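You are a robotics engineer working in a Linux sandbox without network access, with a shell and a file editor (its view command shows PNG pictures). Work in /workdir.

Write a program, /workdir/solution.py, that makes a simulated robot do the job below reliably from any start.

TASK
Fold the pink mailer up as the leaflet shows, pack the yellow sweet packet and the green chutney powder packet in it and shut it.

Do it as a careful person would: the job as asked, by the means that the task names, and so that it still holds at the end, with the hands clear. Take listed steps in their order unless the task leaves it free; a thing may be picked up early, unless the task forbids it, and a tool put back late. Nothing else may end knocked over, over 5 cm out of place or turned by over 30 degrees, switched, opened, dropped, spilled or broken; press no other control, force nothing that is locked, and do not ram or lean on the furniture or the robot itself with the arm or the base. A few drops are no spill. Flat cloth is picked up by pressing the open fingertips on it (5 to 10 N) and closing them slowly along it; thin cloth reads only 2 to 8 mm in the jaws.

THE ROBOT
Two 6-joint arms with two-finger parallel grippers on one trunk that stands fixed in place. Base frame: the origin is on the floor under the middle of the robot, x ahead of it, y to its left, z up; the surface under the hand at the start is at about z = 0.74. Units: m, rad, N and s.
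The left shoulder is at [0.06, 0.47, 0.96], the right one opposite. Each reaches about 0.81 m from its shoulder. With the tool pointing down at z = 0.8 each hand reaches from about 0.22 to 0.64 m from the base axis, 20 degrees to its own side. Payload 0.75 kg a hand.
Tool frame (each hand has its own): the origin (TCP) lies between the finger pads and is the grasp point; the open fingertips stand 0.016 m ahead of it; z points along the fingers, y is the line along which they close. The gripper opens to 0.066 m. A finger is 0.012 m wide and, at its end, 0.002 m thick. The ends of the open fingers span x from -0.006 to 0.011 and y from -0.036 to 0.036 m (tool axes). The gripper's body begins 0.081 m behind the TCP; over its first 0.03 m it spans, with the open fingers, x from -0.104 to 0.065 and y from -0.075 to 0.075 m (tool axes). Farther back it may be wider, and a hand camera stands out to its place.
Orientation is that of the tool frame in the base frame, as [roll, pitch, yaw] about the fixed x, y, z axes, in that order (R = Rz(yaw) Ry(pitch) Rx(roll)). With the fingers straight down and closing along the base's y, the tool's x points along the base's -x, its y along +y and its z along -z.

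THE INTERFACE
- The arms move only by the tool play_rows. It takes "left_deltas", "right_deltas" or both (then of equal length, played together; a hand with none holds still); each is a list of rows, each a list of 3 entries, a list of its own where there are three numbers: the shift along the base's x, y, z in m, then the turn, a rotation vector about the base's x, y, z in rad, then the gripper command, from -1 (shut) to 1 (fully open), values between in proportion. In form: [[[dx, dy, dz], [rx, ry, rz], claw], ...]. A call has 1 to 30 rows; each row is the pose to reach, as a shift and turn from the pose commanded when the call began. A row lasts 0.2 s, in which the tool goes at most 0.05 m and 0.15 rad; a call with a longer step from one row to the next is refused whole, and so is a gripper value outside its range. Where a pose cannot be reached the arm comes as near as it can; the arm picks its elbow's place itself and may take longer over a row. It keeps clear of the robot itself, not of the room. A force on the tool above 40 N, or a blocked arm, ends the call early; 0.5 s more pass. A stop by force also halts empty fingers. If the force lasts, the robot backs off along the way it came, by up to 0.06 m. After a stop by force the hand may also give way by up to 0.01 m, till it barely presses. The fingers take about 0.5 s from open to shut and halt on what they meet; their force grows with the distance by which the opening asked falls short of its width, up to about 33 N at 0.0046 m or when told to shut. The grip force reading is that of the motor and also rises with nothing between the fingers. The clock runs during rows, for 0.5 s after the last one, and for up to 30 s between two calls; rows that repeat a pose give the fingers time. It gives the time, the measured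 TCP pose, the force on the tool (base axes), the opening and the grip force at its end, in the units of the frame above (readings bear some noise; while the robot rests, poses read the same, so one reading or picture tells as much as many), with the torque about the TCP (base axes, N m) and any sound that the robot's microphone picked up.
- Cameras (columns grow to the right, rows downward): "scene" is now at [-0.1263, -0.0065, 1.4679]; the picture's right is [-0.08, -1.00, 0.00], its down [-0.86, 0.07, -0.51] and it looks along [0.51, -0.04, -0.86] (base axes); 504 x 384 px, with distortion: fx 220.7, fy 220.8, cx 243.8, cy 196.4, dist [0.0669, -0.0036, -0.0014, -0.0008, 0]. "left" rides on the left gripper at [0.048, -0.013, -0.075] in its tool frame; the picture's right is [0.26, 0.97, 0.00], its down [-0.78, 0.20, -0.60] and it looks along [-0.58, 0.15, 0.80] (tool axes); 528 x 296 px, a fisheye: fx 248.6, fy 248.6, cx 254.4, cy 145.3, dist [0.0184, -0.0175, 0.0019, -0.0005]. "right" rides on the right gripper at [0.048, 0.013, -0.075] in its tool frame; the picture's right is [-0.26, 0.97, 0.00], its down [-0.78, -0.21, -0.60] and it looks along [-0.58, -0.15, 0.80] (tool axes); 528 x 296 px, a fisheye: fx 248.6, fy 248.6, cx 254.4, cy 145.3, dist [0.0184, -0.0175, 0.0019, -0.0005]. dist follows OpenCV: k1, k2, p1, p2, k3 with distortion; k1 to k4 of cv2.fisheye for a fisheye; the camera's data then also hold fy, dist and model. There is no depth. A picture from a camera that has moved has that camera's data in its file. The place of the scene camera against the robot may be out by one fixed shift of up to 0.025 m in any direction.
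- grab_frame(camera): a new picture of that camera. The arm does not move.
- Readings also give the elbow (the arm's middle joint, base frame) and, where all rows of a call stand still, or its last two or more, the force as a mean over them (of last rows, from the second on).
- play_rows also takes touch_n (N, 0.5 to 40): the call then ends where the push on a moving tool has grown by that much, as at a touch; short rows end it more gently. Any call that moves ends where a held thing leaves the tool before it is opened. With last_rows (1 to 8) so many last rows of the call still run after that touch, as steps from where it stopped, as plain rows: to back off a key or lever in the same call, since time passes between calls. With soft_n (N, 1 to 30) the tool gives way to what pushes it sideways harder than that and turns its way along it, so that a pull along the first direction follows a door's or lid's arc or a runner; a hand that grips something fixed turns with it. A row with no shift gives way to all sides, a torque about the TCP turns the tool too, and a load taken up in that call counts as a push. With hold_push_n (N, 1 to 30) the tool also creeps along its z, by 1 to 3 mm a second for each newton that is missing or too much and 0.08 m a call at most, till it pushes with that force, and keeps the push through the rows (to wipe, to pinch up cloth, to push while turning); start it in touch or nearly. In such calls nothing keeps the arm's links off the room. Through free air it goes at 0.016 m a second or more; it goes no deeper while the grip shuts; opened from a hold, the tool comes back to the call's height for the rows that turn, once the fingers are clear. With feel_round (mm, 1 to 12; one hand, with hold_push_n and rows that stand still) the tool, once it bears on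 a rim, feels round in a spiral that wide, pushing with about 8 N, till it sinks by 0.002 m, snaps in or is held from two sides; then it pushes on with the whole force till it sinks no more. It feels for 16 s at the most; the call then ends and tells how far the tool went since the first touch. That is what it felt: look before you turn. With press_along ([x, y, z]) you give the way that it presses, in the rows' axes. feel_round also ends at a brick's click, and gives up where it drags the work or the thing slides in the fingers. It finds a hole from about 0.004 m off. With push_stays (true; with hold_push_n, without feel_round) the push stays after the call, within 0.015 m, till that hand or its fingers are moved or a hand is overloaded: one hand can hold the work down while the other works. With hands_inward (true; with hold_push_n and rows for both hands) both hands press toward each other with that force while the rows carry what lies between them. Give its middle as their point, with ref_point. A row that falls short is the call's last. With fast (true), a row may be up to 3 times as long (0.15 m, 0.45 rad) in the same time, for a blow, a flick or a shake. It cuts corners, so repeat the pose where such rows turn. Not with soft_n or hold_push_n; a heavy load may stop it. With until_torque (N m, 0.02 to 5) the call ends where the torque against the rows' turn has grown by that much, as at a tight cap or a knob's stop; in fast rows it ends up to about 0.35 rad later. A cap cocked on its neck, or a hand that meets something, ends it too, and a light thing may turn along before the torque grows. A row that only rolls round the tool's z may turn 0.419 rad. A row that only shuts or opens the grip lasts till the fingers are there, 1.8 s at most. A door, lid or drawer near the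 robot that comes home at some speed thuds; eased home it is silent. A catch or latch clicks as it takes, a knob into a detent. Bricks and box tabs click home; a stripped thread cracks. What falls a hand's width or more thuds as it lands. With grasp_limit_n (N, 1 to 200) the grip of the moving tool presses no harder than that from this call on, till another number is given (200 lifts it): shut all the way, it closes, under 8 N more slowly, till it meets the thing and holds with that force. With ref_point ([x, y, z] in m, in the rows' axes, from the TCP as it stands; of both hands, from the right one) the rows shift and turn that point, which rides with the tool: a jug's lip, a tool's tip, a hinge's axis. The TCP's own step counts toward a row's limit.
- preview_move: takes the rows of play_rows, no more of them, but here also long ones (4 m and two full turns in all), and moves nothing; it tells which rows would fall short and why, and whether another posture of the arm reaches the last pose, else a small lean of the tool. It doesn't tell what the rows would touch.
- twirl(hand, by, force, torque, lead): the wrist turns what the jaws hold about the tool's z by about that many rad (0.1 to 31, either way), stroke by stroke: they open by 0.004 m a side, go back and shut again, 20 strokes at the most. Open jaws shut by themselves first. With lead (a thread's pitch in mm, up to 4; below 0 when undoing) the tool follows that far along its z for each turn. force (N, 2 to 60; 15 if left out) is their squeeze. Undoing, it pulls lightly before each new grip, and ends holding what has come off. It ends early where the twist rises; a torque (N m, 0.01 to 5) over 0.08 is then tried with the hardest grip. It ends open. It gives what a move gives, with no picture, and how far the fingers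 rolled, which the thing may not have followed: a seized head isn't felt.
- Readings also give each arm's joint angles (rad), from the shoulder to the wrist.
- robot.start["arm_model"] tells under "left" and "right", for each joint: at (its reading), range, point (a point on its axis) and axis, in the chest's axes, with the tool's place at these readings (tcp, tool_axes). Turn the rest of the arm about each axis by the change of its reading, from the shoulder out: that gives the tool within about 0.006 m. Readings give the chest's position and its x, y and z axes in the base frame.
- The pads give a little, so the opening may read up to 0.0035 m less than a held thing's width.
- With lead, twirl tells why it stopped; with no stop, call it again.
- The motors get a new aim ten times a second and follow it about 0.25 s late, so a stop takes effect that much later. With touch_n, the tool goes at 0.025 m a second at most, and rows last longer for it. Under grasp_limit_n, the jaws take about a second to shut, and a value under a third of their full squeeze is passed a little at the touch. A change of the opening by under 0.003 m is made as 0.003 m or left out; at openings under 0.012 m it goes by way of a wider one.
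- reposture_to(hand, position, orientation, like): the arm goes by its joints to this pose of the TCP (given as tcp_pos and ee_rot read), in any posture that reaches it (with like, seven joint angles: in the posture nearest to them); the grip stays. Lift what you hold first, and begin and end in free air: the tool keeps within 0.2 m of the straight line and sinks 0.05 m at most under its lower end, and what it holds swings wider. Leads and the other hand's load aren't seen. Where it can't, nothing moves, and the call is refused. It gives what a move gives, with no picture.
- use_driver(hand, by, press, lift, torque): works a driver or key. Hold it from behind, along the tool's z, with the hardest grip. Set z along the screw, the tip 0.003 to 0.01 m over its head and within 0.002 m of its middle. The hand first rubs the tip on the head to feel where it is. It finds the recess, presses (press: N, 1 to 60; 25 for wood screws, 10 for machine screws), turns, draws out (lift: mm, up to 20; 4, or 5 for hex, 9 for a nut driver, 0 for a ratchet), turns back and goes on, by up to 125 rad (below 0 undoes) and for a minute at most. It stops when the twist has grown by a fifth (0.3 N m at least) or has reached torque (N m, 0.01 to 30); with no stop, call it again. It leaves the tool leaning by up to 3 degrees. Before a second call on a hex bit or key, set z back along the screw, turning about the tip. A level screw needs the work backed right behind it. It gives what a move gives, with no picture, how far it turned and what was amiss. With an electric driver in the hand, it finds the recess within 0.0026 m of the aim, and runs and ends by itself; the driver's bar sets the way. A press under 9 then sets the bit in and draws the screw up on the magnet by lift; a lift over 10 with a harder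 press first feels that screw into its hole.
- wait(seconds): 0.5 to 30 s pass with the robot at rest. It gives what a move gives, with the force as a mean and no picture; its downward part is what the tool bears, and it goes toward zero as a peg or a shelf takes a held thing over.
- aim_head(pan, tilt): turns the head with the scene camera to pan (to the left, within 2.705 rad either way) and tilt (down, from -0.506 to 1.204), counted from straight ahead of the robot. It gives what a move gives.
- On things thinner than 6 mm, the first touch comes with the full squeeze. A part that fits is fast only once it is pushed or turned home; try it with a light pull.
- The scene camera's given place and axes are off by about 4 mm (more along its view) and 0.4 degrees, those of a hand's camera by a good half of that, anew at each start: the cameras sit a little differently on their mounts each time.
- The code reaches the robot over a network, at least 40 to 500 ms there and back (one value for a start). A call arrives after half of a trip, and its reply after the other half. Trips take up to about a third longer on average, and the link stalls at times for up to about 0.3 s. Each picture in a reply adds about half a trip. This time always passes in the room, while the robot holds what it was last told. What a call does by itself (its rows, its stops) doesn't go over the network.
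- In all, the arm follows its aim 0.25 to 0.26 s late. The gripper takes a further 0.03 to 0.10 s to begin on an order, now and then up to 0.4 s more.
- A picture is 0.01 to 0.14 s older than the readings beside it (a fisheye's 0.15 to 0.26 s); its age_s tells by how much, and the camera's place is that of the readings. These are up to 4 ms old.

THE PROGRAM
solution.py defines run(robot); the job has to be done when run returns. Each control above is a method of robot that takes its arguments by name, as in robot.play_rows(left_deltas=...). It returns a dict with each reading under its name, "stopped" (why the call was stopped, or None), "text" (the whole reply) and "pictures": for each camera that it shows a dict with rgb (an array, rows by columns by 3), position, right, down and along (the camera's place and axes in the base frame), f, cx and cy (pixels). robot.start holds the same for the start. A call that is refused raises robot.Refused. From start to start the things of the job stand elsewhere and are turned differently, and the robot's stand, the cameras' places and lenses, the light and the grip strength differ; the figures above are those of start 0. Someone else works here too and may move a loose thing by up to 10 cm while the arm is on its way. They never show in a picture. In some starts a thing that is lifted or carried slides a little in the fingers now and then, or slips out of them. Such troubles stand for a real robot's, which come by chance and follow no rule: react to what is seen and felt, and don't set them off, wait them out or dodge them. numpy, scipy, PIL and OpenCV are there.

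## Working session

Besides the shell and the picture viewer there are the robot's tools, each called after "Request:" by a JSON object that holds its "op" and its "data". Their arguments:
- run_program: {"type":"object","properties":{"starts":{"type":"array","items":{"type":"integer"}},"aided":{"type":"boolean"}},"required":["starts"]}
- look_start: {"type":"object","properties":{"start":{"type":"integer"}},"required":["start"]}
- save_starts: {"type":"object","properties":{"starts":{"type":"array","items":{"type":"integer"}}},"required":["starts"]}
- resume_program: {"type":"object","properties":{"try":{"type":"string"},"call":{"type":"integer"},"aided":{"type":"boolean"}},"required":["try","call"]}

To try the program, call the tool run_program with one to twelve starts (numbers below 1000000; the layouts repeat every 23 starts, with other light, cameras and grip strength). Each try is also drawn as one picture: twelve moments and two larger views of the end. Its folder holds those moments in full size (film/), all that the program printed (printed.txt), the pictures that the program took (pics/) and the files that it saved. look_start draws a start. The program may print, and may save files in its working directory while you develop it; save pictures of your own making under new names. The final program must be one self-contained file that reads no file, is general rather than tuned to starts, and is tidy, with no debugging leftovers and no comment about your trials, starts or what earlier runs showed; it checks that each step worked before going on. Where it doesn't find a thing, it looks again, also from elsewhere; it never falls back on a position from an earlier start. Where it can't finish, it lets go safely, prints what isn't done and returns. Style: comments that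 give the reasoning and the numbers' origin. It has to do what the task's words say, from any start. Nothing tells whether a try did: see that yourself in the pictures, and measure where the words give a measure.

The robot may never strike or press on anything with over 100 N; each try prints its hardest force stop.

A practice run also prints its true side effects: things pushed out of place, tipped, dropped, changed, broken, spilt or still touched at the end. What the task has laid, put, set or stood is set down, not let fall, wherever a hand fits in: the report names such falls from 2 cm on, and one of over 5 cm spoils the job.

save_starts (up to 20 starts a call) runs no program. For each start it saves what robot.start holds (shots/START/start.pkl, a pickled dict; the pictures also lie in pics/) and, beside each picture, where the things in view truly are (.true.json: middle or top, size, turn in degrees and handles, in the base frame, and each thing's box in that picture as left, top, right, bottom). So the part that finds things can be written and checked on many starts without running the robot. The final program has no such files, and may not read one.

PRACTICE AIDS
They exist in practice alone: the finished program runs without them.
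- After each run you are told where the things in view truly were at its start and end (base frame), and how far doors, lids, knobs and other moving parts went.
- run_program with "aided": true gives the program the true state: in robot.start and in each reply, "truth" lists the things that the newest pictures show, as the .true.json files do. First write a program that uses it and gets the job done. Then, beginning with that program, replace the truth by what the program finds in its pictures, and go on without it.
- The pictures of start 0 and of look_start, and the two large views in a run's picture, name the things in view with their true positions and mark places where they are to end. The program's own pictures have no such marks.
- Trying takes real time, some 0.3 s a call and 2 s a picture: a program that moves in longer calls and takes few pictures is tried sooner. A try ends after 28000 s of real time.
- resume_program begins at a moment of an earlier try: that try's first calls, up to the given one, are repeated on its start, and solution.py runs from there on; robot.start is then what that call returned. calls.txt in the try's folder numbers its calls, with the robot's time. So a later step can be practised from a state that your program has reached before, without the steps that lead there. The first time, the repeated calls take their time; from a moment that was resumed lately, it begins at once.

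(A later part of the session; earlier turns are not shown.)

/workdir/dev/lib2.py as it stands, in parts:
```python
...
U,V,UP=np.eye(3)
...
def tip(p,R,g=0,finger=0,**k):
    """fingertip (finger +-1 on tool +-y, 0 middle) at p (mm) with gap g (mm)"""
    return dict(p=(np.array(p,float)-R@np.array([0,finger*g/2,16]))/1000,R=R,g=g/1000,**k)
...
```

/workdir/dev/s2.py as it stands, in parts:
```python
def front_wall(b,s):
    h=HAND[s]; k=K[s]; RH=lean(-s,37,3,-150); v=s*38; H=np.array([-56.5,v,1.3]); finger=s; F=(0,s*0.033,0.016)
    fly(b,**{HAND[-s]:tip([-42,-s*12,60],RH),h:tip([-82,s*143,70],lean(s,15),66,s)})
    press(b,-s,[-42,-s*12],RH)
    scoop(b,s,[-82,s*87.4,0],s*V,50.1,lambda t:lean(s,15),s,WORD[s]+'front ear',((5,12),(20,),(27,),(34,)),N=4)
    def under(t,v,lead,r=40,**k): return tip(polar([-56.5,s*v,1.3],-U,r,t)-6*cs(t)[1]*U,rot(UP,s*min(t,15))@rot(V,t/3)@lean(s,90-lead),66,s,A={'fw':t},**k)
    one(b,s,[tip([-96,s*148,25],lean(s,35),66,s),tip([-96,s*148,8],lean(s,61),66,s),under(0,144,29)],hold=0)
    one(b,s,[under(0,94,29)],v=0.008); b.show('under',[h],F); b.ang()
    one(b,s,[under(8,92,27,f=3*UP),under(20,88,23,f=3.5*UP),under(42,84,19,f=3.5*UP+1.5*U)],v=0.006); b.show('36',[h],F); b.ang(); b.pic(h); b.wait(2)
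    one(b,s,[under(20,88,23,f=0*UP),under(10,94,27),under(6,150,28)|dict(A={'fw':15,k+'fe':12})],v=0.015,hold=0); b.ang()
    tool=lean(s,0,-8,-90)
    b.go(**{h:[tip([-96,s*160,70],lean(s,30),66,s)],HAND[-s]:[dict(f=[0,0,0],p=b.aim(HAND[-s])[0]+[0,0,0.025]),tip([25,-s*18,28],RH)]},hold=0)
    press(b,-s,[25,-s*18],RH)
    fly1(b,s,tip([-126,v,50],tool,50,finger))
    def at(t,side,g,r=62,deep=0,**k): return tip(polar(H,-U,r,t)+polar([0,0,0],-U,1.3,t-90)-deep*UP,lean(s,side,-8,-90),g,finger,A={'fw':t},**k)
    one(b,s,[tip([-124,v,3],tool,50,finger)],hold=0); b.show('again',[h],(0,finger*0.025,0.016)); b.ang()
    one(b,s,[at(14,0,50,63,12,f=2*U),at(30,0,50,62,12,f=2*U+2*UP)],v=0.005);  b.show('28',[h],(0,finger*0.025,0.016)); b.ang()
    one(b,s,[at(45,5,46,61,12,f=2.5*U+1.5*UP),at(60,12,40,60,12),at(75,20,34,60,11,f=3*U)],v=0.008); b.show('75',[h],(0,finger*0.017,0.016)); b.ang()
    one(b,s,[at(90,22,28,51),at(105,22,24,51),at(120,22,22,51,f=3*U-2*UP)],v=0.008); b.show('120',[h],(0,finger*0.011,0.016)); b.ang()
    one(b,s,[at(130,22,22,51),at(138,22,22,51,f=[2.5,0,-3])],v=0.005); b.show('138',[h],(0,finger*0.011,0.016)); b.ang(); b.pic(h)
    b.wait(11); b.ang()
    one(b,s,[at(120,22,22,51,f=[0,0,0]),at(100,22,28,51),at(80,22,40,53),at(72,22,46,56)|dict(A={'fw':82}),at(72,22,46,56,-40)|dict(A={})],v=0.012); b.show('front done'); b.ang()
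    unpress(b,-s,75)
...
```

Request:
{"op": "resume_program", "data": {"try": "025_start3", "call": 33, "aided": true}}

```text
start 3: the program ran to its end; ended at 130 s after 33 calls; force stops 0; side effects: none; picture: runs/029_start3/film.png
truly, at the start (base frame, m): pink mailer middle [0.334, -0.015, 0.741], turned -90.0 degrees; yellow sweet packet middle [0.421, 0.314, 0.751], turned 158.0 degrees; pink mailer inside top [0.338, -0.015, 0.743], turned -90.0 degrees; green chutney powder packet middle [0.551, -0.204, 0.749], turned -39.0 degrees; pink mailer left wall top middle [0.334, 0.143, 0.741], turned to 0.0 degrees (shut 90.0, open 0.0); pink mailer left inner wall middle [0.334, 0.177, 0.741], turned to 0.0 degrees (shut 90.0, open 0.0); pink mailer left back ear middle [0.421, 0.098, 0.741], turned to 0.0 degrees (shut 90.0, open 0.0); pink mailer left outer wall middle [0.334, 0.108, 0.741], turned to -0.0 degrees (shut 90.0, open 0.0); pink mailer left lid wing middle [0.509, 0.088, 0.741], turned to 0.0 degrees (shut 90.0, open 0.0); pink mailer left front ear middle [0.248, 0.098, 0.741], turned to -0.0 degrees (shut 90.0, open 0.0); pink mailer back wall middle [0.423, -0.015, 0.741], turned to -0.0 degrees (shut 90.0, open 0.0); pink mailer lid middle [0.509, -0.015, 0.741], turned to -0.0 degrees (shut 90.0, open 0.0); pink mailer front wall middle [0.247, -0.015, 0.741], turned to 0.0 degrees (shut 90.0, open 0.0); pink mailer tuck flap middle [0.592, -0.015, 0.741], turned to -0.0 degrees (shut 90.0, open 0.0); pink mailer right back ear middle [0.421, -0.127, 0.741], turned to 0.0 degrees (shut 90.0, open 0.0); pink mailer right outer wall middle [0.334, -0.137, 0.741], turned to -0.0 degrees (shut 90.0, open 0.0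)
truly, at the end (base frame, m): pink mailer middle [0.378, 0.003, 0.741], turned -90.0 degrees; yellow sweet packet middle [0.421, 0.314, 0.751], turned 158.0 degrees; pink mailer inside top [0.382, 0.003, 0.743], turned -90.0 degrees; green chutney powder packet middle [0.551, -0.204, 0.749], turned -39.0 degrees; pink mailer back wall middle [0.46, 0.004, 0.761], turned to 36.9 degrees (shut 90.0, open 0.0); pink mailer left back ear middle [0.458, 0.116, 0.76], turned to 0.0 degrees (shut 90.0, open 0.0); pink mailer lid middle [0.529, 0.004, 0.812], turned to -0.1 degrees (shut 90.0, open 0.0); pink mailer front wall middle [0.29, 0.002, 0.745], turned to 5.9 degrees (shut 90.0, open 0.0); pink mailer right front ear middle [0.293, -0.11, 0.75], turned to 11.5 degrees (shut 90.0, open 0.0); pink mailer left outer wall middle [0.377, 0.125, 0.742], turned to 0.1 degrees (shut 90.0, open 0.0); pink mailer left lid wing middle [0.526, 0.106, 0.816], turned to 10.0 degrees (shut 90.0, open 0.0); pink mailer right outer wall middle [0.379, -0.12, 0.742], turned to 0.0 degrees (shut 90.0, open 0.0); pink mailer left wall top middle [0.377, 0.16, 0.742], turned to 0.2 degrees (shut 90.0, open 0.0); pink mailer right wall top middle [0.379, -0.154, 0.742], turned to 0.2 degrees (shut 90.0, open 0.0); pink mailer left front ear middle [0.291, 0.115, 0.745], turned to 0.0 degrees (shut 90.0, open 0.0); pink mailer right lid wing middle [0.53, -0.099, 0.812], turned to 0.0 degrees (shut 90.0, open 0.0)
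truly, parts that move: pink mailer left wall top turns from 90 (shut) to 0 (open) degrees: 0 at the start, 0 to 0.2 on the way, 0.2 at the end; pink mailer left inner wall turns from 90 (shut) to 0 (open) degrees: 0 at the start, 0 to 0 on the way, -0 at the end; pink mailer left back ear turns from 90 (shut) to 0 (open) degrees: 0 at the start, 0 to 0 on the way, 0 at the end; pink mailer left outer wall turns from 90 (shut) to 0 (open) degrees: -0 at the start, -0 to 0.1 on the way, 0.1 at the end; pink mailer left lid wing turns from 90 (shut) to 0 (open) degrees: 0 at the start, 0 to 10 on the way, 10 at the end; pink mailer left front ear turns from 90 (shut) to 0 (open) degrees: -0 at the start, -0 to -0 on the way, 0 at the end; pink mailer back wall turns from 90 (shut) to 0 (open) degrees: -0 at the start, -0 to 37 on the way, 36.9 at the end; pink mailer lid turns from 90 (shut) to 0 (open) degrees: -0 at the start, -0.1 to -0 on the way, -0.1 at the end
right front ear (r56.4,a-0.8,s-2.7) d0,0 w0.0 |(r51.3,a-1.3,s-2.8) d0,0 w-0.0 |(r50.8,a7.5,s-2.8) d0,0 w8.4 |(r50.9,a14.5,s-3.0) d0,0 w15.3 |(r50.7,a22.3,s-2.9) d0,0 w22.7 |(r50.9,a28.7,s-2.9) d0,0 w29.3 |
[44] scooped R [ -85. -106.8 31. ] e[-3. -3.3 -2.6] f[ -3 -11 2] g52
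     M [ 0.38  -0.002] d(0,0,0.0)  bw=37 llw=10? l=1? rfe=10
[48] under R [-96.1 -94.8 0.5] e[ 0.3 -0.8 -0.8] f[-2 -4 4] g66
     M [ 0.38  -0.002] d(0,0,0.0)  bw=37 llw=10? l=1? rfe=22
[49] 36 R [-93.8 -87.5 11.6] e[ -1.4 -11.5 -13.3] f[-3 -9 -3] g66
     M [ 0.38  -0.002] d(0,0,0.0)  bw=37 fw=19 llw=10? l=1? rfe=18
     M [ 0.38  -0.002] d(0,0,0.0)  bw=37 fw=7 llw=10? l=1? rfe=12
[57] again R [-123.7 -37.4 5.2] e[0.3 0.6 1.2] f[0 0 0] g51
     M [0.376 0.003] d(-4,5,-0.6)  bw=37 fw=6 llw=10 rfe=12
[58] 28 R [-100.1 -42.5 19.2] e[11.8 -4.5 0.9] f[ 0 0 -2] g49
     M [0.378 0.003] d(-2,5,0.6)  bw=37 fw=6 llw=10 rfe=12
[59] 75 R [-64.2 -39.7 50.3] e[ 9.1 -1.7 2.4] f[ 2 3 -1] g34
     M [0.378 0.003] d(-2,5,0.6)  bw=37 fw=6 llw=10 rfe=12
[60] 120 R [-23.7 -40.6 47.5] e[ 8.4 -2.7 1.3] f[-3 -2 1] g21
     M [0.378 0.003] d(-2,5,0.6)  bw=37 fw=6 llw=10? rfe=12
[61] 138 R [-14.3 -42.3 34.9] e[ 5.1 -4.3 -1.5] f[-2 -2 1] g21
     M [0.378 0.003] d(-2,5,0.6)  bw=37 fw=6 llw=10? rfe=12
     M [0.378 0.003] d(-2,5,0.6)  bw=37 fw=6 llw=10? rfe=12
[64] front done L [27.3 17.8 1.6] e[ 2.3 -0.1 -0.5] f[-2 1 21] g0 R [-51.5 -38.2 98.7] e[ 0.8 -0.3 1.3] f[ 0 1 -2] g46
     M [0.378 0.003] d(-2,5,0.6)  bw=37 fw=6 llw=10 rfe=12
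[66] front L [28.8 11.9 77.5] e[ 1.6 -0.8 0.4] f[ 1 -2 -3] g0 R [-49.9 -42.7 98.7] e[ 0.8 -0.3 1.3] f[-1 0 -2] g46
```

```bash
cd /workdir
python3 - <<'E'
s=open('dev/s2.py').read()
s=s.replace("[under(10,90,27),under(20,82,23),under(36,76,19)]","[under(8,92,27,f=3*UP),under(20,88,23,f=3.5*UP),under(42,84,19,f=3.5*UP+1.5*U)]")
s=s.replace("[under(20,80,23),under(10,90,27),under(6,150,28)","[under(20,88,23,f=0*UP),under(10,94,27),under(6,150,28)")
s=s.replace("tip([-124,v,4],tool,50,finger)","tip([-124,v,3],tool,50,finger)").replace("at(14,0,50,63,11,f=2*U),at(28,0,50,62,11)","at(14,0,50,63,12,f=2*U),at(30,0,50,62,12,f=2*U+2*UP)")
s=s.replace("at(45,5,46,61,12,f=1.5*U),at(60,12,40,60,12),at(75,20,34,60,11)","at(45,5,46,61,12,f=2.5*U+1.5*UP),at(60,12,40,60,12),at(75,20,34,60,11,f=3*U)")
s=s.replace("at(120,22,22,51)],v=0.008","at(120,22,22,51,f=3*U-2*UP)],v=0.008").replace("f=[1.2,0,-1.3]","f=[2.5,0,-3]")
open('dev/s2.py','w').write(s)
E
./mk lib2 st s1 s2 r
```

```text
(no output)
```

Request:
{"op": "resume_program", "data": {"try": "025_start3", "call": 33, "aided": true}}

```text
start 3: the program ran to its end; ended at 172 s after 47 calls; force stops 0; side effects: none; picture: runs/030_start3/film.png
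truly, at the start (base frame, m): pink mailer middle [0.334, -0.015, 0.741], turned -90.0 degrees; yellow sweet packet middle [0.421, 0.314, 0.751], turned 158.0 degrees; pink mailer inside top [0.338, -0.015, 0.743], turned -90.0 degrees; green chutney powder packet middle [0.551, -0.204, 0.749], turned -39.0 degrees; pink mailer left wall top middle [0.334, 0.143, 0.741], turned to 0.0 degrees (shut 90.0, open 0.0); pink mailer left inner wall middle [0.334, 0.177, 0.741], turned to 0.0 degrees (shut 90.0, open 0.0); pink mailer left back ear middle [0.421, 0.098, 0.741], turned to 0.0 degrees (shut 90.0, open 0.0); pink mailer left outer wall middle [0.334, 0.108, 0.741], turned to -0.0 degrees (shut 90.0, open 0.0); pink mailer left lid wing middle [0.509, 0.088, 0.741], turned to 0.0 degrees (shut 90.0, open 0.0); pink mailer left front ear middle [0.248, 0.098, 0.741], turned to -0.0 degrees (shut 90.0, open 0.0); pink mailer back wall middle [0.423, -0.015, 0.741], turned to -0.0 degrees (shut 90.0, open 0.0); pink mailer lid middle [0.509, -0.015, 0.741], turned to -0.0 degrees (shut 90.0, open 0.0); pink mailer front wall middle [0.247, -0.015, 0.741], turned to 0.0 degrees (shut 90.0, open 0.0); pink mailer tuck flap middle [0.592, -0.015, 0.741], turned to -0.0 degrees (shut 90.0, open 0.0); pink mailer right back ear middle [0.421, -0.127, 0.741], turned to 0.0 degrees (shut 90.0, open 0.0); pink mailer right outer wall middle [0.334, -0.137, 0.741], turned to -0.0 degrees (shut 90.0, open 0.0)
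truly, at the end (base frame, m): pink mailer middle [0.382, 0.003, 0.742], turned -88.0 degrees; yellow sweet packet middle [0.421, 0.314, 0.751], turned 158.0 degrees; pink mailer inside top [0.386, 0.003, 0.743], turned -88.0 degrees; green chutney powder packet middle [0.551, -0.204, 0.749], turned -39.0 degrees; pink mailer right front ear middle [0.327, -0.111, 0.772], turned to 3.3 degrees (shut 90.0, open 0.0); pink mailer right outer wall middle [0.387, -0.119, 0.741], turned to -0.0 degrees (shut 90.0, open 0.0); pink mailer right wall top middle [0.388, -0.154, 0.742], turned to 0.9 degrees (shut 90.0, open 0.0); pink mailer right inner wall middle [0.389, -0.188, 0.742], turned to 0.0 degrees (shut 90.0, open 0.0); pink mailer left lid wing middle [0.456, 0.109, 0.858], turned to 6.6 degrees (shut 90.0, open 0.0); pink mailer right back ear middle [0.449, -0.107, 0.771], turned to -1.1 degrees (shut 90.0, open 0.0); pink mailer left back ear middle [0.441, 0.118, 0.771], turned to -1.1 degrees (shut 90.0, open 0.0); pink mailer right lid wing middle [0.466, -0.096, 0.857], turned to 0.0 degrees (shut 90.0, open 0.0); pink mailer left inner wall middle [0.375, 0.195, 0.742], turned to -0.0 degrees (shut 90.0, open 0.0); pink mailer left wall top middle [0.376, 0.161, 0.742], turned to 0.5 degrees (shut 90.0, open 0.0); pink mailer left outer wall middle [0.378, 0.126, 0.741], turned to -0.0 degrees (shut 90.0, open 0.0); pink mailer front wall middle [0.321, 0.001, 0.772], turned to 81.2 degrees (shut 90.0, open 0.0)
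truly, parts that move: pink mailer left wall top turns from 90 (shut) to 0 (open) degrees: 0 at the start, 0 to 0.5 on the way, 0.5 at the end; pink mailer left inner wall turns from 90 (shut) to 0 (open) degrees: 0 at the start, 0 to 0 on the way, -0 at the end; pink mailer left back ear turns from 90 (shut) to 0 (open) degrees: 0 at the start, -3.2 to 0 on the way, -1.1 at the end; pink mailer left outer wall turns from 90 (shut) to 0 (open) degrees: -0 at the start, -0 to 1.9 on the way, -0 at the end; pink mailer left lid wing turns from 90 (shut) to 0 (open) degrees: 0 at the start, 0 to 10 on the way, 6.6 at the end; pink mailer left front ear turns from 90 (shut) to 0 (open) degrees: -0 at the start, -4.5 to -0 on the way, -1 at the end; pink mailer back wall turns from 90 (shut) to 0 (open) degrees: -0 at the start, -0 to 84.5 on the way, 84.5 at the end; pink mailer lid turns from 90 (shut) to 0 (open) degrees: -0 at the start, -0.6 to 0.1 on the way, -0.6 at the end
,0 w21.5 |(r50.8,a29.8,s-2.7) d0,0 w30.2 |
[44] scooped R [ -84.8 -106.3 31.7] e[-2.8 -2.8 -2. ] f[ -3 -11 3] g52
     M [ 0.38  -0.002] d(0,0,0.0)  bw=37 llw=10? l=1? rfe=10
[48] under R [-96.5 -94.7 0.6] e[-0.1 -0.8 -0.7] f[-1 -2 2] g66
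     M [ 0.38  -0.002] d(0,0,0.0)  bw=37 llw=10? l=1? rfe=22
[49] 36 R [-88.1 -92.1 22.1] e[ 2.1 -8.1 -6. ] f[-5 -8 -3] g66
     M [ 0.38  -0.002] d(0,0,0.0)  bw=37 fw=28 llw=10? l=1? rfe=42
     M [ 0.381 -0.002] d(1,0,0.0)  bw=37 fw=13 llw=10? l=1? rfe=21
[57] again R [-123.5 -37.5 3.7] e[0.5 0.4 0.7] f[0 0 1] g50
     M [0.376 0.003] d(-4,5,-0.6)  bw=37 fw=12 llw=10 rfe=21
[58] 28 R [-116.9 -37.5 17.2] e[-6.1 0.5 -2. ] f[-7 -1 -2] g51
     M [0.376 0.003] d(-4,5,-0.6)  bw=37 fw=26 llw=10 rfe=21
[59] 75 R [-67.4 -37.2 49.8] e[5.9 0.8 1.8] f[ 0 5 -2] g34
     M [0.381 0.003] d(1,5,1.1)  bw=37 fw=79 llw=10 rfe=21
[60] 120 R [-34. -35.3 52.4] e[-1.9 2.7 6.3] f[-12 -7 12] g24
     M [0.381 0.003] d(1,5,1.1) tilt 2 bw=37 fw=113 llw=10 low=2 rfe=20 row=-7 rwt=6
[61] 138 R [-15.4 -41.5 37.1] e[ 4. -3.5 0.7] f[-5 -4 6] g23
     M [0.383 0.003] d(3,5,2.3)  bw=37 fw=136 lfe=-3 llw=10? rfe=-2 rwt=1
     M [0.383 0.003] d(3,5,2.3)  bw=37 fw=137 lfe=-4 llw=10? rfe=-4 rwt=1
[64] front done L [30.6 19.6 1.5] e[ 5.5 1.7 -0.5] f[-1 1 22] g0 R [-52. -38.6 99.1] e[ 0.2 -0.6 1.7] f[ 0 -1 -1] g46
     M [0.383 0.003] d(3,5,2.3)  bw=37 fw=81 lfe=-1 llw=10 rfe=3 rwt=1
[66] front L [25. 13.9 75.1] e[ 1.5 1.9 -2. ] f[ 0 -1 -2] g0 R [-55.7 -41.4 99.1] e[ 0.2 -0.6 1.7] f[ 2 0 -3] g46
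[72] 90 L [65. 73.8 61.1] e[7.2 1.9 3.8] f[ 4 -2 -1] g54
     M [0.382 0.003] d(0,0,0.0)  bw=84 fw=81? lfe=-1 llw=10 rfe=3 rwt=1
[73] 120 L [32.4 72.8 53.1] e[2.7 0.8 2.6] f[ 5 0 -2] g54 R [ -28. -115.7 9.4] e[10.1 2.8 5.3] f[-1 0 31] g0
     M [0.382 0.003] d(0,0,0.0)  bw=84? fw=81? lfe=-1 llw=10 rfe=3 rwt=1
[74] 130 L [22.8 72.2 45.4] e[1.3 0.2 0.4] f[3 1 4] g54 R [ -27.9 -115.7 9.3] e[10.2 2.8 5.2] f[ 0 0 31] g0
     M [0.382 0.003] d(0,0,0.0)  bw=84? fw=81? lfe=-1 llw=9 rfe=3 rwt=1
[75] 138 L [20.7 72.2 44.1] e[4.9 0.2 4.3] f[4 0 6] g54 R [ -27.9 -115.7 9.3] e[10.2 2.8 5.2] f[ 0 0 31] g0
     M [0.382 0.003] d(0,0,0.0)  bw=84? fw=81? lbe=-1 lfe=-1 llw=6 rbe=-2 rfe=3 rwt=1
     M [0.382 0.003] d(0,0,0.0)  bw=84? fw=81? lbe=-3 lfe=-1 llw=5 rbe=-3 rfe=3 rwt=1
[79] back wall done L [ 63.3 165.5 95.1] e[0.1 0.5 0.4] f[ 4 -1 -2] g54 R [ -1.9 -122.7 8.1] e[10.1 2.3 6.1] f[ 0 -1 30] g0
     M [0.382 0.003] d(0,0,0.0)  bw=84? fw=81 lbe=-1 lfe=-1? llw=7 rbe=-1 rfe=3 rwt=1
```

```bash
cd /workdir; cat mk; wc -l dev/*.py
```

```text
#!/bin/bash
cd /workdir; f=""; for a in "$@"; do f="$f dev/$a.py"; done; cat $f > solution.py; python3 -m py_compile solution.py
   24 dev/an1.py
   24 dev/an2.py
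   22 dev/an3.py
   13 dev/an4.py
   33 dev/an5.py
   15 dev/an6.py
   12 dev/an7.py
   15 dev/an8.py
   15 dev/an9.py
   37 dev/dims.py
   44 dev/dry.py
   19 dev/e1.py
   17 dev/e10.py
   25 dev/e2.py
   19 dev/e3.py
   15 dev/e4.py
    9 dev/e5.py
    6 dev/e6.py
   31 dev/e7.py
    6 dev/e8.py
   24 dev/e9.py
  113 dev/geo.py
   83 dev/lib.py
  187 dev/lib2.py
   16 dev/p1.py
    4 dev/p2.py
   10 dev/p3.py
    3 dev/r.py
   26 dev/s1.py
   34 dev/s2.py
   20 dev/sheet.py
   41 dev/st.py
   49 dev/vis0.py
 1011 total
```

```bash
cd /workdir; cat dev/lib2.py
```

```text
import numpy as np, cv2, pickle
from scipy.spatial.transform import Rotation as Rot
np.set_printoptions(precision=4,suppress=True,linewidth=200)
HANDS=('left','right'); SIDE={'left':1,'right':-1}
U,V,UP=np.eye(3)
def unit(v):
    v=np.array(v,float); return v/np.linalg.norm(v)
def frame(z, y):
    z=unit(z); y=np.array(y,float); y=unit(y-z*(y@z))
    return np.column_stack([np.cross(y,z),y,z])
def rot(axis,deg): return Rot.from_rotvec(unit(axis)*np.radians(deg)).as_matrix()
def expm(v): return Rot.from_rotvec(v).as_matrix()
def logm(R): return Rot.from_matrix(R).as_rotvec()
def Rz(a): c,s=np.cos(a),np.sin(a); return np.array([[c,-s,0],[s,c,0],[0,0,1]])
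def Ry(a): c,s=np.cos(a),np.sin(a); return np.array([[c,0,s],[0,1,0],[-s,0,c]])
def wrap(a): return (a+np.pi)%(2*np.pi)-np.pi
def shoulder(h): return np.array([0.06,0.47*SIDE[h],0.96])
def ik(h,p,R,near=None):
    s=-SIDE[h]; w=np.array(p)-0.1997*R[:,2]-shoulder(h)
    a=np.arctan2(w[1],w[0]); r=np.hypot(w[0],w[1]); d=np.linalg.norm(w)
    L1,L2,off=0.3058,0.3,np.arctan2(0.0595,0.3)
    e=np.arccos(np.clip((d*d-L1*L1-L2*L2)/(2*L1*L2),-1,1))
    q2=np.arctan2(r,w[2])-np.arctan2(L2*np.sin(e),L1+L2*np.cos(e))-off; q4=e+off
    M=(Rz(a)@Ry(q2+q4)).T@R
    q6=np.arccos(np.clip(M[2,2],-1,1)); q5=np.arctan2(M[1,2],M[0,2]); q7=np.arctan2(M[2,1],-M[2,0])
    q=np.array([s*a,q2,q4,s*q5,q6,s*q7])
    if near is not None:
        o=q.copy(); o[3]=wrap(o[3]+np.pi); o[4]*=-1; o[5]=wrap(o[5]+np.pi)
        if abs(wrap(o[3]-near[3]))<abs(wrap(q[3]-near[3])): q=o
    return q
def fk(h,q):
    s=-SIDE[h]; A=Rz(s*q[0]); sh=shoulder(h)
    el=sh+A@Ry(q[1])@[0.0595,0,0.3]; R4=A@Ry(q[1]+q[2]); w=el+R4@[0,0,0.3]
    R5=R4@Rz(s*q[3]); R6=R5@Ry(q[4]); R=R6@Rz(s*q[5]); p=w+0.1997*R[:,2]
    ax=np.array([s*A[:,2],A[:,1],A[:,1],s*R4[:,2],R5[:,1],s*R6[:,2]])
    J=np.vstack([np.cross(ax,p-np.array([sh,sh,el,w,w,w])).T,ax.T])
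    return p,R,J
DEAD=np.array([4.9,1.9,6.5,2,1.8,4.1])/1000; SAG=np.array([0,53.6,34,95,41,0])/1000
KP=np.array([43,265,227,78,37,10.4])
LOG=[]; DRY=None
class Arm:
    def __init__(s,h):
        s.h=h; s.off=np.zeros(6); s.shift=np.zeros(3); s.tilt=np.eye(3); s.dir=np.zeros(6); s.bias=np.zeros(6); s.push=np.zeros(3)
    def true(s,q):
        p,R,_=fk(s.h,q+s.off); sh=shoulder(s.h); return sh+s.tilt@(p-sh)+s.shift,s.tilt@R
    def joints(s,p,R,near=None):
        sh=shoulder(s.h); return ik(s.h,sh+s.tilt.T@(p-s.shift-sh),s.tilt.T@R,near)-s.off
    def order(s,q,push):
        p,R,J=fk(s.h,q); at=lambda z:J[:3]+np.cross(J[3:].T,z*R[:,2]).T; lever=at(-0.08)[2]; dead=DEAD.copy(); dead[1]+=0.0225*abs(lever[1])
        return q+SAG*lever+[0,0.0054,0,0,0,0]+dead*s.dir+s.bias+at(0.016).T@push/KP
class Bot:
    def __init__(s,robot):
        s.robot=robot; s.arm={h:Arm(h) for h in HANDS}; s.T={}; s.A={}; s.n=0; s.take(robot.start); s.M=(np.zeros(3),np.eye(3))
        for h,a in s.arm.items():
            a.cmd=fk(h,a.q)[:2]; a.goal=a.q.copy(); a.grip=s.r[h+'_grip_width']
    def take(s,r):
        s.live=r.get('truth') or getattr(s,'live',[])
        for t in r.get('truth',[]): s.T[t['name'].replace('pink mailer ','')]=t
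        if 'left_tcp_pos' not in r: return
        s.r=r
        for h,a in s.arm.items():
            near=np.array(r[h+'_joint angles'])[[0,1,3,4,5,6]]
            p=np.array(r[h+'_tcp_pos']); q=near.copy()
            pq,_,J=fk(h,q); a.q=q+np.linalg.lstsq(np.vstack([J[:3]/0.0001,np.eye(6)/0.0005]),np.r_[(p-pq)/0.0001,np.zeros(6)],rcond=None)[0]
    def local(s,p,R): return s.M[1].T@(p-s.M[0]),s.M[1].T@R
    def world(s,p,R): return s.M[0]+s.M[1]@p,s.M[1]@R
    def at(s,h): return s.local(*s.arm[h].true(s.arm[h].q))
    def aim(s,h): return s.local(*s.arm[h].true(s.arm[h].goal))
    def sync(s,h,p,R):
        a=s.arm[h]; s.take(s.robot.reposture_to(hand=h,position=list(map(float,p)),orientation=Rot.from_matrix(R).as_euler('xyz').tolist())); s.n+=1
        a.cmd=(np.array(p,float),R); a.goal=a.q.copy(); a.dir[:]=0
    def send(s,orders,**opt):
        """orders: hand -> list of (q_cmd, width)"""
        prev={h:s.arm[h].cmd for h in orders}; first={h:fk(h,L[0][0])[:2] for h,L in orders.items()}
        n=int(max(max(np.linalg.norm(first[h][0]-prev[h][0])/0.045,np.linalg.norm(logm(first[h][1]@prev[h][1].T))/0.14) for h in orders))
        if n:
            print('  bridge',n)
            for h,L in orders.items(): q0=ik(h,*prev[h],L[0][0]); orders[h]=[(q0+(L[0][0]-q0)*(i+1)/(n+2),L[0][1]) for i in range(n+1)]+L
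        N=len(next(iter(orders.values())))
        for i in range(0,N,30):
            kw={}; last={}
            for h,L in orders.items():
                a=s.arm[h]; rows=[]
                for q,g in L[i:i+30]:
                    p,R,_=fk(h,q); rows.append([(p-a.cmd[0]).tolist(),logm(R@a.cmd[1].T).tolist(),float(np.clip(g/0.033-1,-1,1))])
                kw[h+'_deltas']=rows; last[h]=(p,R),g
            s.take(s.robot.play_rows(**kw,**opt)); s.n+=1
            for h in orders:
                a=s.arm[h]; a.cmd,a.grip=last[h]; LOG.append((h,s.n,a.goal.copy(),ik(h,*a.cmd,a.q),a.q.copy(),a.dir.copy(),np.r_[s.r.get(h+'_mean force',s.r[h+'_force']),s.r[h+'_wrist_torque']]))
            odd=[l for l in s.r['text'].split('\n') if not l.startswith(('t:','left_','right_','chest','head','left joints','right joints','stops so'))]
            if odd: print('  >>',odd)
            if s.r['stopped'] or any('reach' in l or 'short' in l for l in odd):
                for h in orders:
                    a=s.arm[h]; a.cmd=fk(h,a.q)[:2]; a.goal=a.q.copy(); a.push=np.zeros(3)
                return False
        return True
    def go(s,left=None,right=None,v=0.025,w=0.1,hold=1,joint=False,**opt):
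        """waypoints: dict(p,R,g,f) in the mailer frame"""
        paths={h:(p if isinstance(p,list) else [p]) for h,p in (('left',left),('right',right)) if p is not None}
        K=max(len(p) for p in paths.values()); orders={h:[] for h in paths}
        for k in range(K):
            seg={}; n=1
            for h,P in paths.items():
                a=s.arm[h]; t=P[min(k,len(P)-1)]; p0,R0=s.aim(h); g0=orders[h][-1][1] if orders[h] else a.grip
                p1,R1=np.array(t.get('p',p0),float),t.get('R',R0); f1=s.M[1]@t['f'] if 'f' in t else a.push
                q1=a.joints(*s.world(p1,R1),None if joint else a.goal); rv=logm(R1@R0.T)
                if q1[2]<0.3 or q1[1]>1.22 or q1[4]>2.19 or abs(q1[5])>3.05 or abs(q1[4])<0.15: print('  !reach',h,k,q1)
                seg[h]=(p0,R0,p1,rv,a.goal.copy(),q1,a.push,f1,g0,t.get('g',g0))
                n=max(n,t.get('n',1),np.linalg.norm(p1-p0)/v,np.linalg.norm(rv)/w,abs(q1-a.goal).max()/(w if joint else 1.5*w),np.linalg.norm(f1-a.push)/4)
                if joint: n=max(n,abs(q1-a.goal)[:3].max()*0.5/v)
            n=int(np.ceil(n-1e-6))
            if joint:
                for h,(p0,R0,p1,rv,q0,q1,*_) in seg.items():
                    Rs=[fk(h,q0+f*(q1-q0))[1] for f in np.linspace(0,1,9)]
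                    n=max(n,int(np.ceil(8*max(np.linalg.norm(logm(A@B.T)) for A,B in zip(Rs,Rs[1:]))/0.13)))
                if DRY:
                    for f in (0.2,0.4,0.6,0.8):
                        for h,(p0,R0,p1,rv,q0,q1,*_) in seg.items(): s.arm[h].goal=q0+f*(q1-q0)
                        DRY(s,[],{h:g[8]+f*(g[9]-g[8]) for h,g in seg.items()},True)
                    for h,g in seg.items(): s.arm[h].goal=g[4].copy()
            for h,(p0,R0,p1,rv,q0,q1,f0,f1,g0,g1) in seg.items():
                a=s.arm[h]
                for i in range(1,n+1):
                    f=i/n
                    q=q0+f*(q1-q0) if joint else a.joints(*s.world(p0+f*(p1-p0),expm(rv*f)@R0),a.goal)
                    a.dir=np.clip(a.dir+np.clip((q-a.goal)/0.001,-1,1),-1,1); a.goal=q; a.push=f0+f*(f1-f0)
                    orders[h].append((a.order(q,a.push),g0+f*(g1-g0)))
            if DRY: DRY(s,[P[min(k,len(P)-1)] for P in paths.values()],{h:o[-1][1] for h,o in orders.items()})
        for h in orders: orders[h]+=[orders[h][-1]]*hold
        return s.send(orders,**opt)
    def settle(s,*hands,tol=0.001,tries=4):
        for _ in range(tries):
            orders={}
            for h in hands:
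                a=s.arm[h]; e=a.goal-a.q
                if np.linalg.norm(a.true(a.q)[0]-a.true(a.goal)[0])<tol: continue
                big=abs(e)>0.001; same=big&(e*a.dir>0)
                a.bias=np.clip(a.bias+np.where(same,e,0.5*e*big),-0.02,0.02); a.dir=np.where(big,np.sign(e),a.dir*0.5)
                orders[h]=[(a.order(a.goal,a.push),a.grip)]*2
            if not orders: return
            s.send(orders)
    def pic(s,c):
        r=s.robot.grab_frame(camera=c); s.take(r); s.n+=1
        return r['pictures'][c]
    def show(s,tag='',hands=HANDS,tip=(0,0,0.016)):
        out=f'[{s.n}] {tag}'
        for h in hands:
            p,R=s.at(h); p=p+R@tip; g,G=s.aim(h); e=p-g-G@tip; f=s.M[1].T@np.array(s.r.get(h+'_mean force',s.r[h+'_force']))
            out+=f' {h[0].upper()} {(p*1000).round(1)} e{(e*1000).round(1)} f{f.round().astype(int)} g{s.r[h+"_grip_width"]*1000:.0f}'
        print(' '.join(out.split())); checkpoint(s)
    def truepose(s):
        import sys; sys.path.insert(0,'/workdir/dev'); import geo
        ab=lambda n:''.join(w[0] for w in n.split()); P=[];Q=[]
        m=s.T['pink mailer']; c=np.array(m['centre'][:2]); yaw=np.radians(m['yaw']+90); num=den=0
        live=[t for t in s.live if 'pivot' in t and ab(t['name'].replace('pink mailer ','')) in('low','row','fw','bw')]
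        ax=[np.arctan2(t['axis'][1],t['axis'][0]) for t in live]
        if ax: yaw+=np.mean([(a-yaw+np.pi/4)%(np.pi/2)-np.pi/4 for a in ax])
        return c,yaw
    def ang(s):
        ab=lambda n:''.join(w[0] for w in n.split())
        m=s.T['pink mailer']; c,yaw=s.truepose(); d=s.M[1].T@(np.r_[c,0.74]-s.M[0])*1000; live=[t['name'].replace('pink mailer ','') for t in s.live]
        print(f"     M {c} d({d[0]:.0f},{d[1]:.0f},{np.degrees(yaw-np.arctan2(s.M[1][1,0],s.M[1][0,0])):.1f})",'tilt %s'%m['tilt'] if m['tilt'] else '',' '.join(f"{ab(k)}={t['now']:.0f}"+'?'*(k not in live) for k,t in sorted(s.T.items()) if 'now' in t and abs(t['now'])>0.6))
    def mailer(s):
        c,yaw=s.truepose(); s.M=np.r_[c,0.74],Rz(yaw)
    def wait(s,t): s.take(s.robot.wait(seconds=t)); s.n+=1
def tipat(p,R,y=0,**k): return dict(p=np.array(p)/1000-R@np.array([0,y/1000,0.016]),R=R,**k)
def cal3(b):
    for h,off,sh,tl in (('left',[21,7,-3,-79,-31,-38],[-8,-9,0],[8,-4,0]),('right',[11,-2,-8,-36,-21,4],[-8,4,-1],[-10,1,0])):
        a=b.arm[h]; a.off=np.array(off)/1000; a.shift=np.array(sh)/1000; a.tilt=expm(np.array(tl)/1000)
STATES={}
def checkpoint(b):
    STATES[b.n]=pickle.dumps({k:v for k,v in b.__dict__.items() if k not in('robot','r','arm')}|{'arm':{h:a.__dict__ for h,a in b.arm.items()}})
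    pickle.dump(STATES,open('states.pkl','wb')); pickle.dump(LOG,open('log.pkl','wb'))
def restore(robot,run,n):
    b=Bot(robot); d=pickle.loads(pickle.load(open(f'/workdir/runs/{run}/states.pkl','rb'))[n])
    for h,a in d.pop('arm').items(): b.arm[h].__dict__.update(a)
    b.__dict__.update(d); b.take(robot.start); return b

def cs(a): return np.cos(np.radians(a)),np.sin(np.radians(a))
def tip(p,R,g=0,finger=0,**k):
    """fingertip (finger +-1 on tool +-y, 0 middle) at p (mm) with gap g (mm)"""
    return dict(p=(np.array(p,float)-R@np.array([0,finger*g/2,16]))/1000,R=R,g=g/1000,**k)
def hinged(T,t):
    R,o=T; return dict(t,p=R@t['p']+o/1000,R=R@t['R'])
def fold(h,d,a,T=None):
    R=rot(np.cross([*d,0],UP),a); h3=np.array([*h,1.3]); R0,t0=T or (np.eye(3),np.zeros(3)); return R0@R,R0@(h3-R@h3)+t0
HAND={1:'left',-1:'right'}
```

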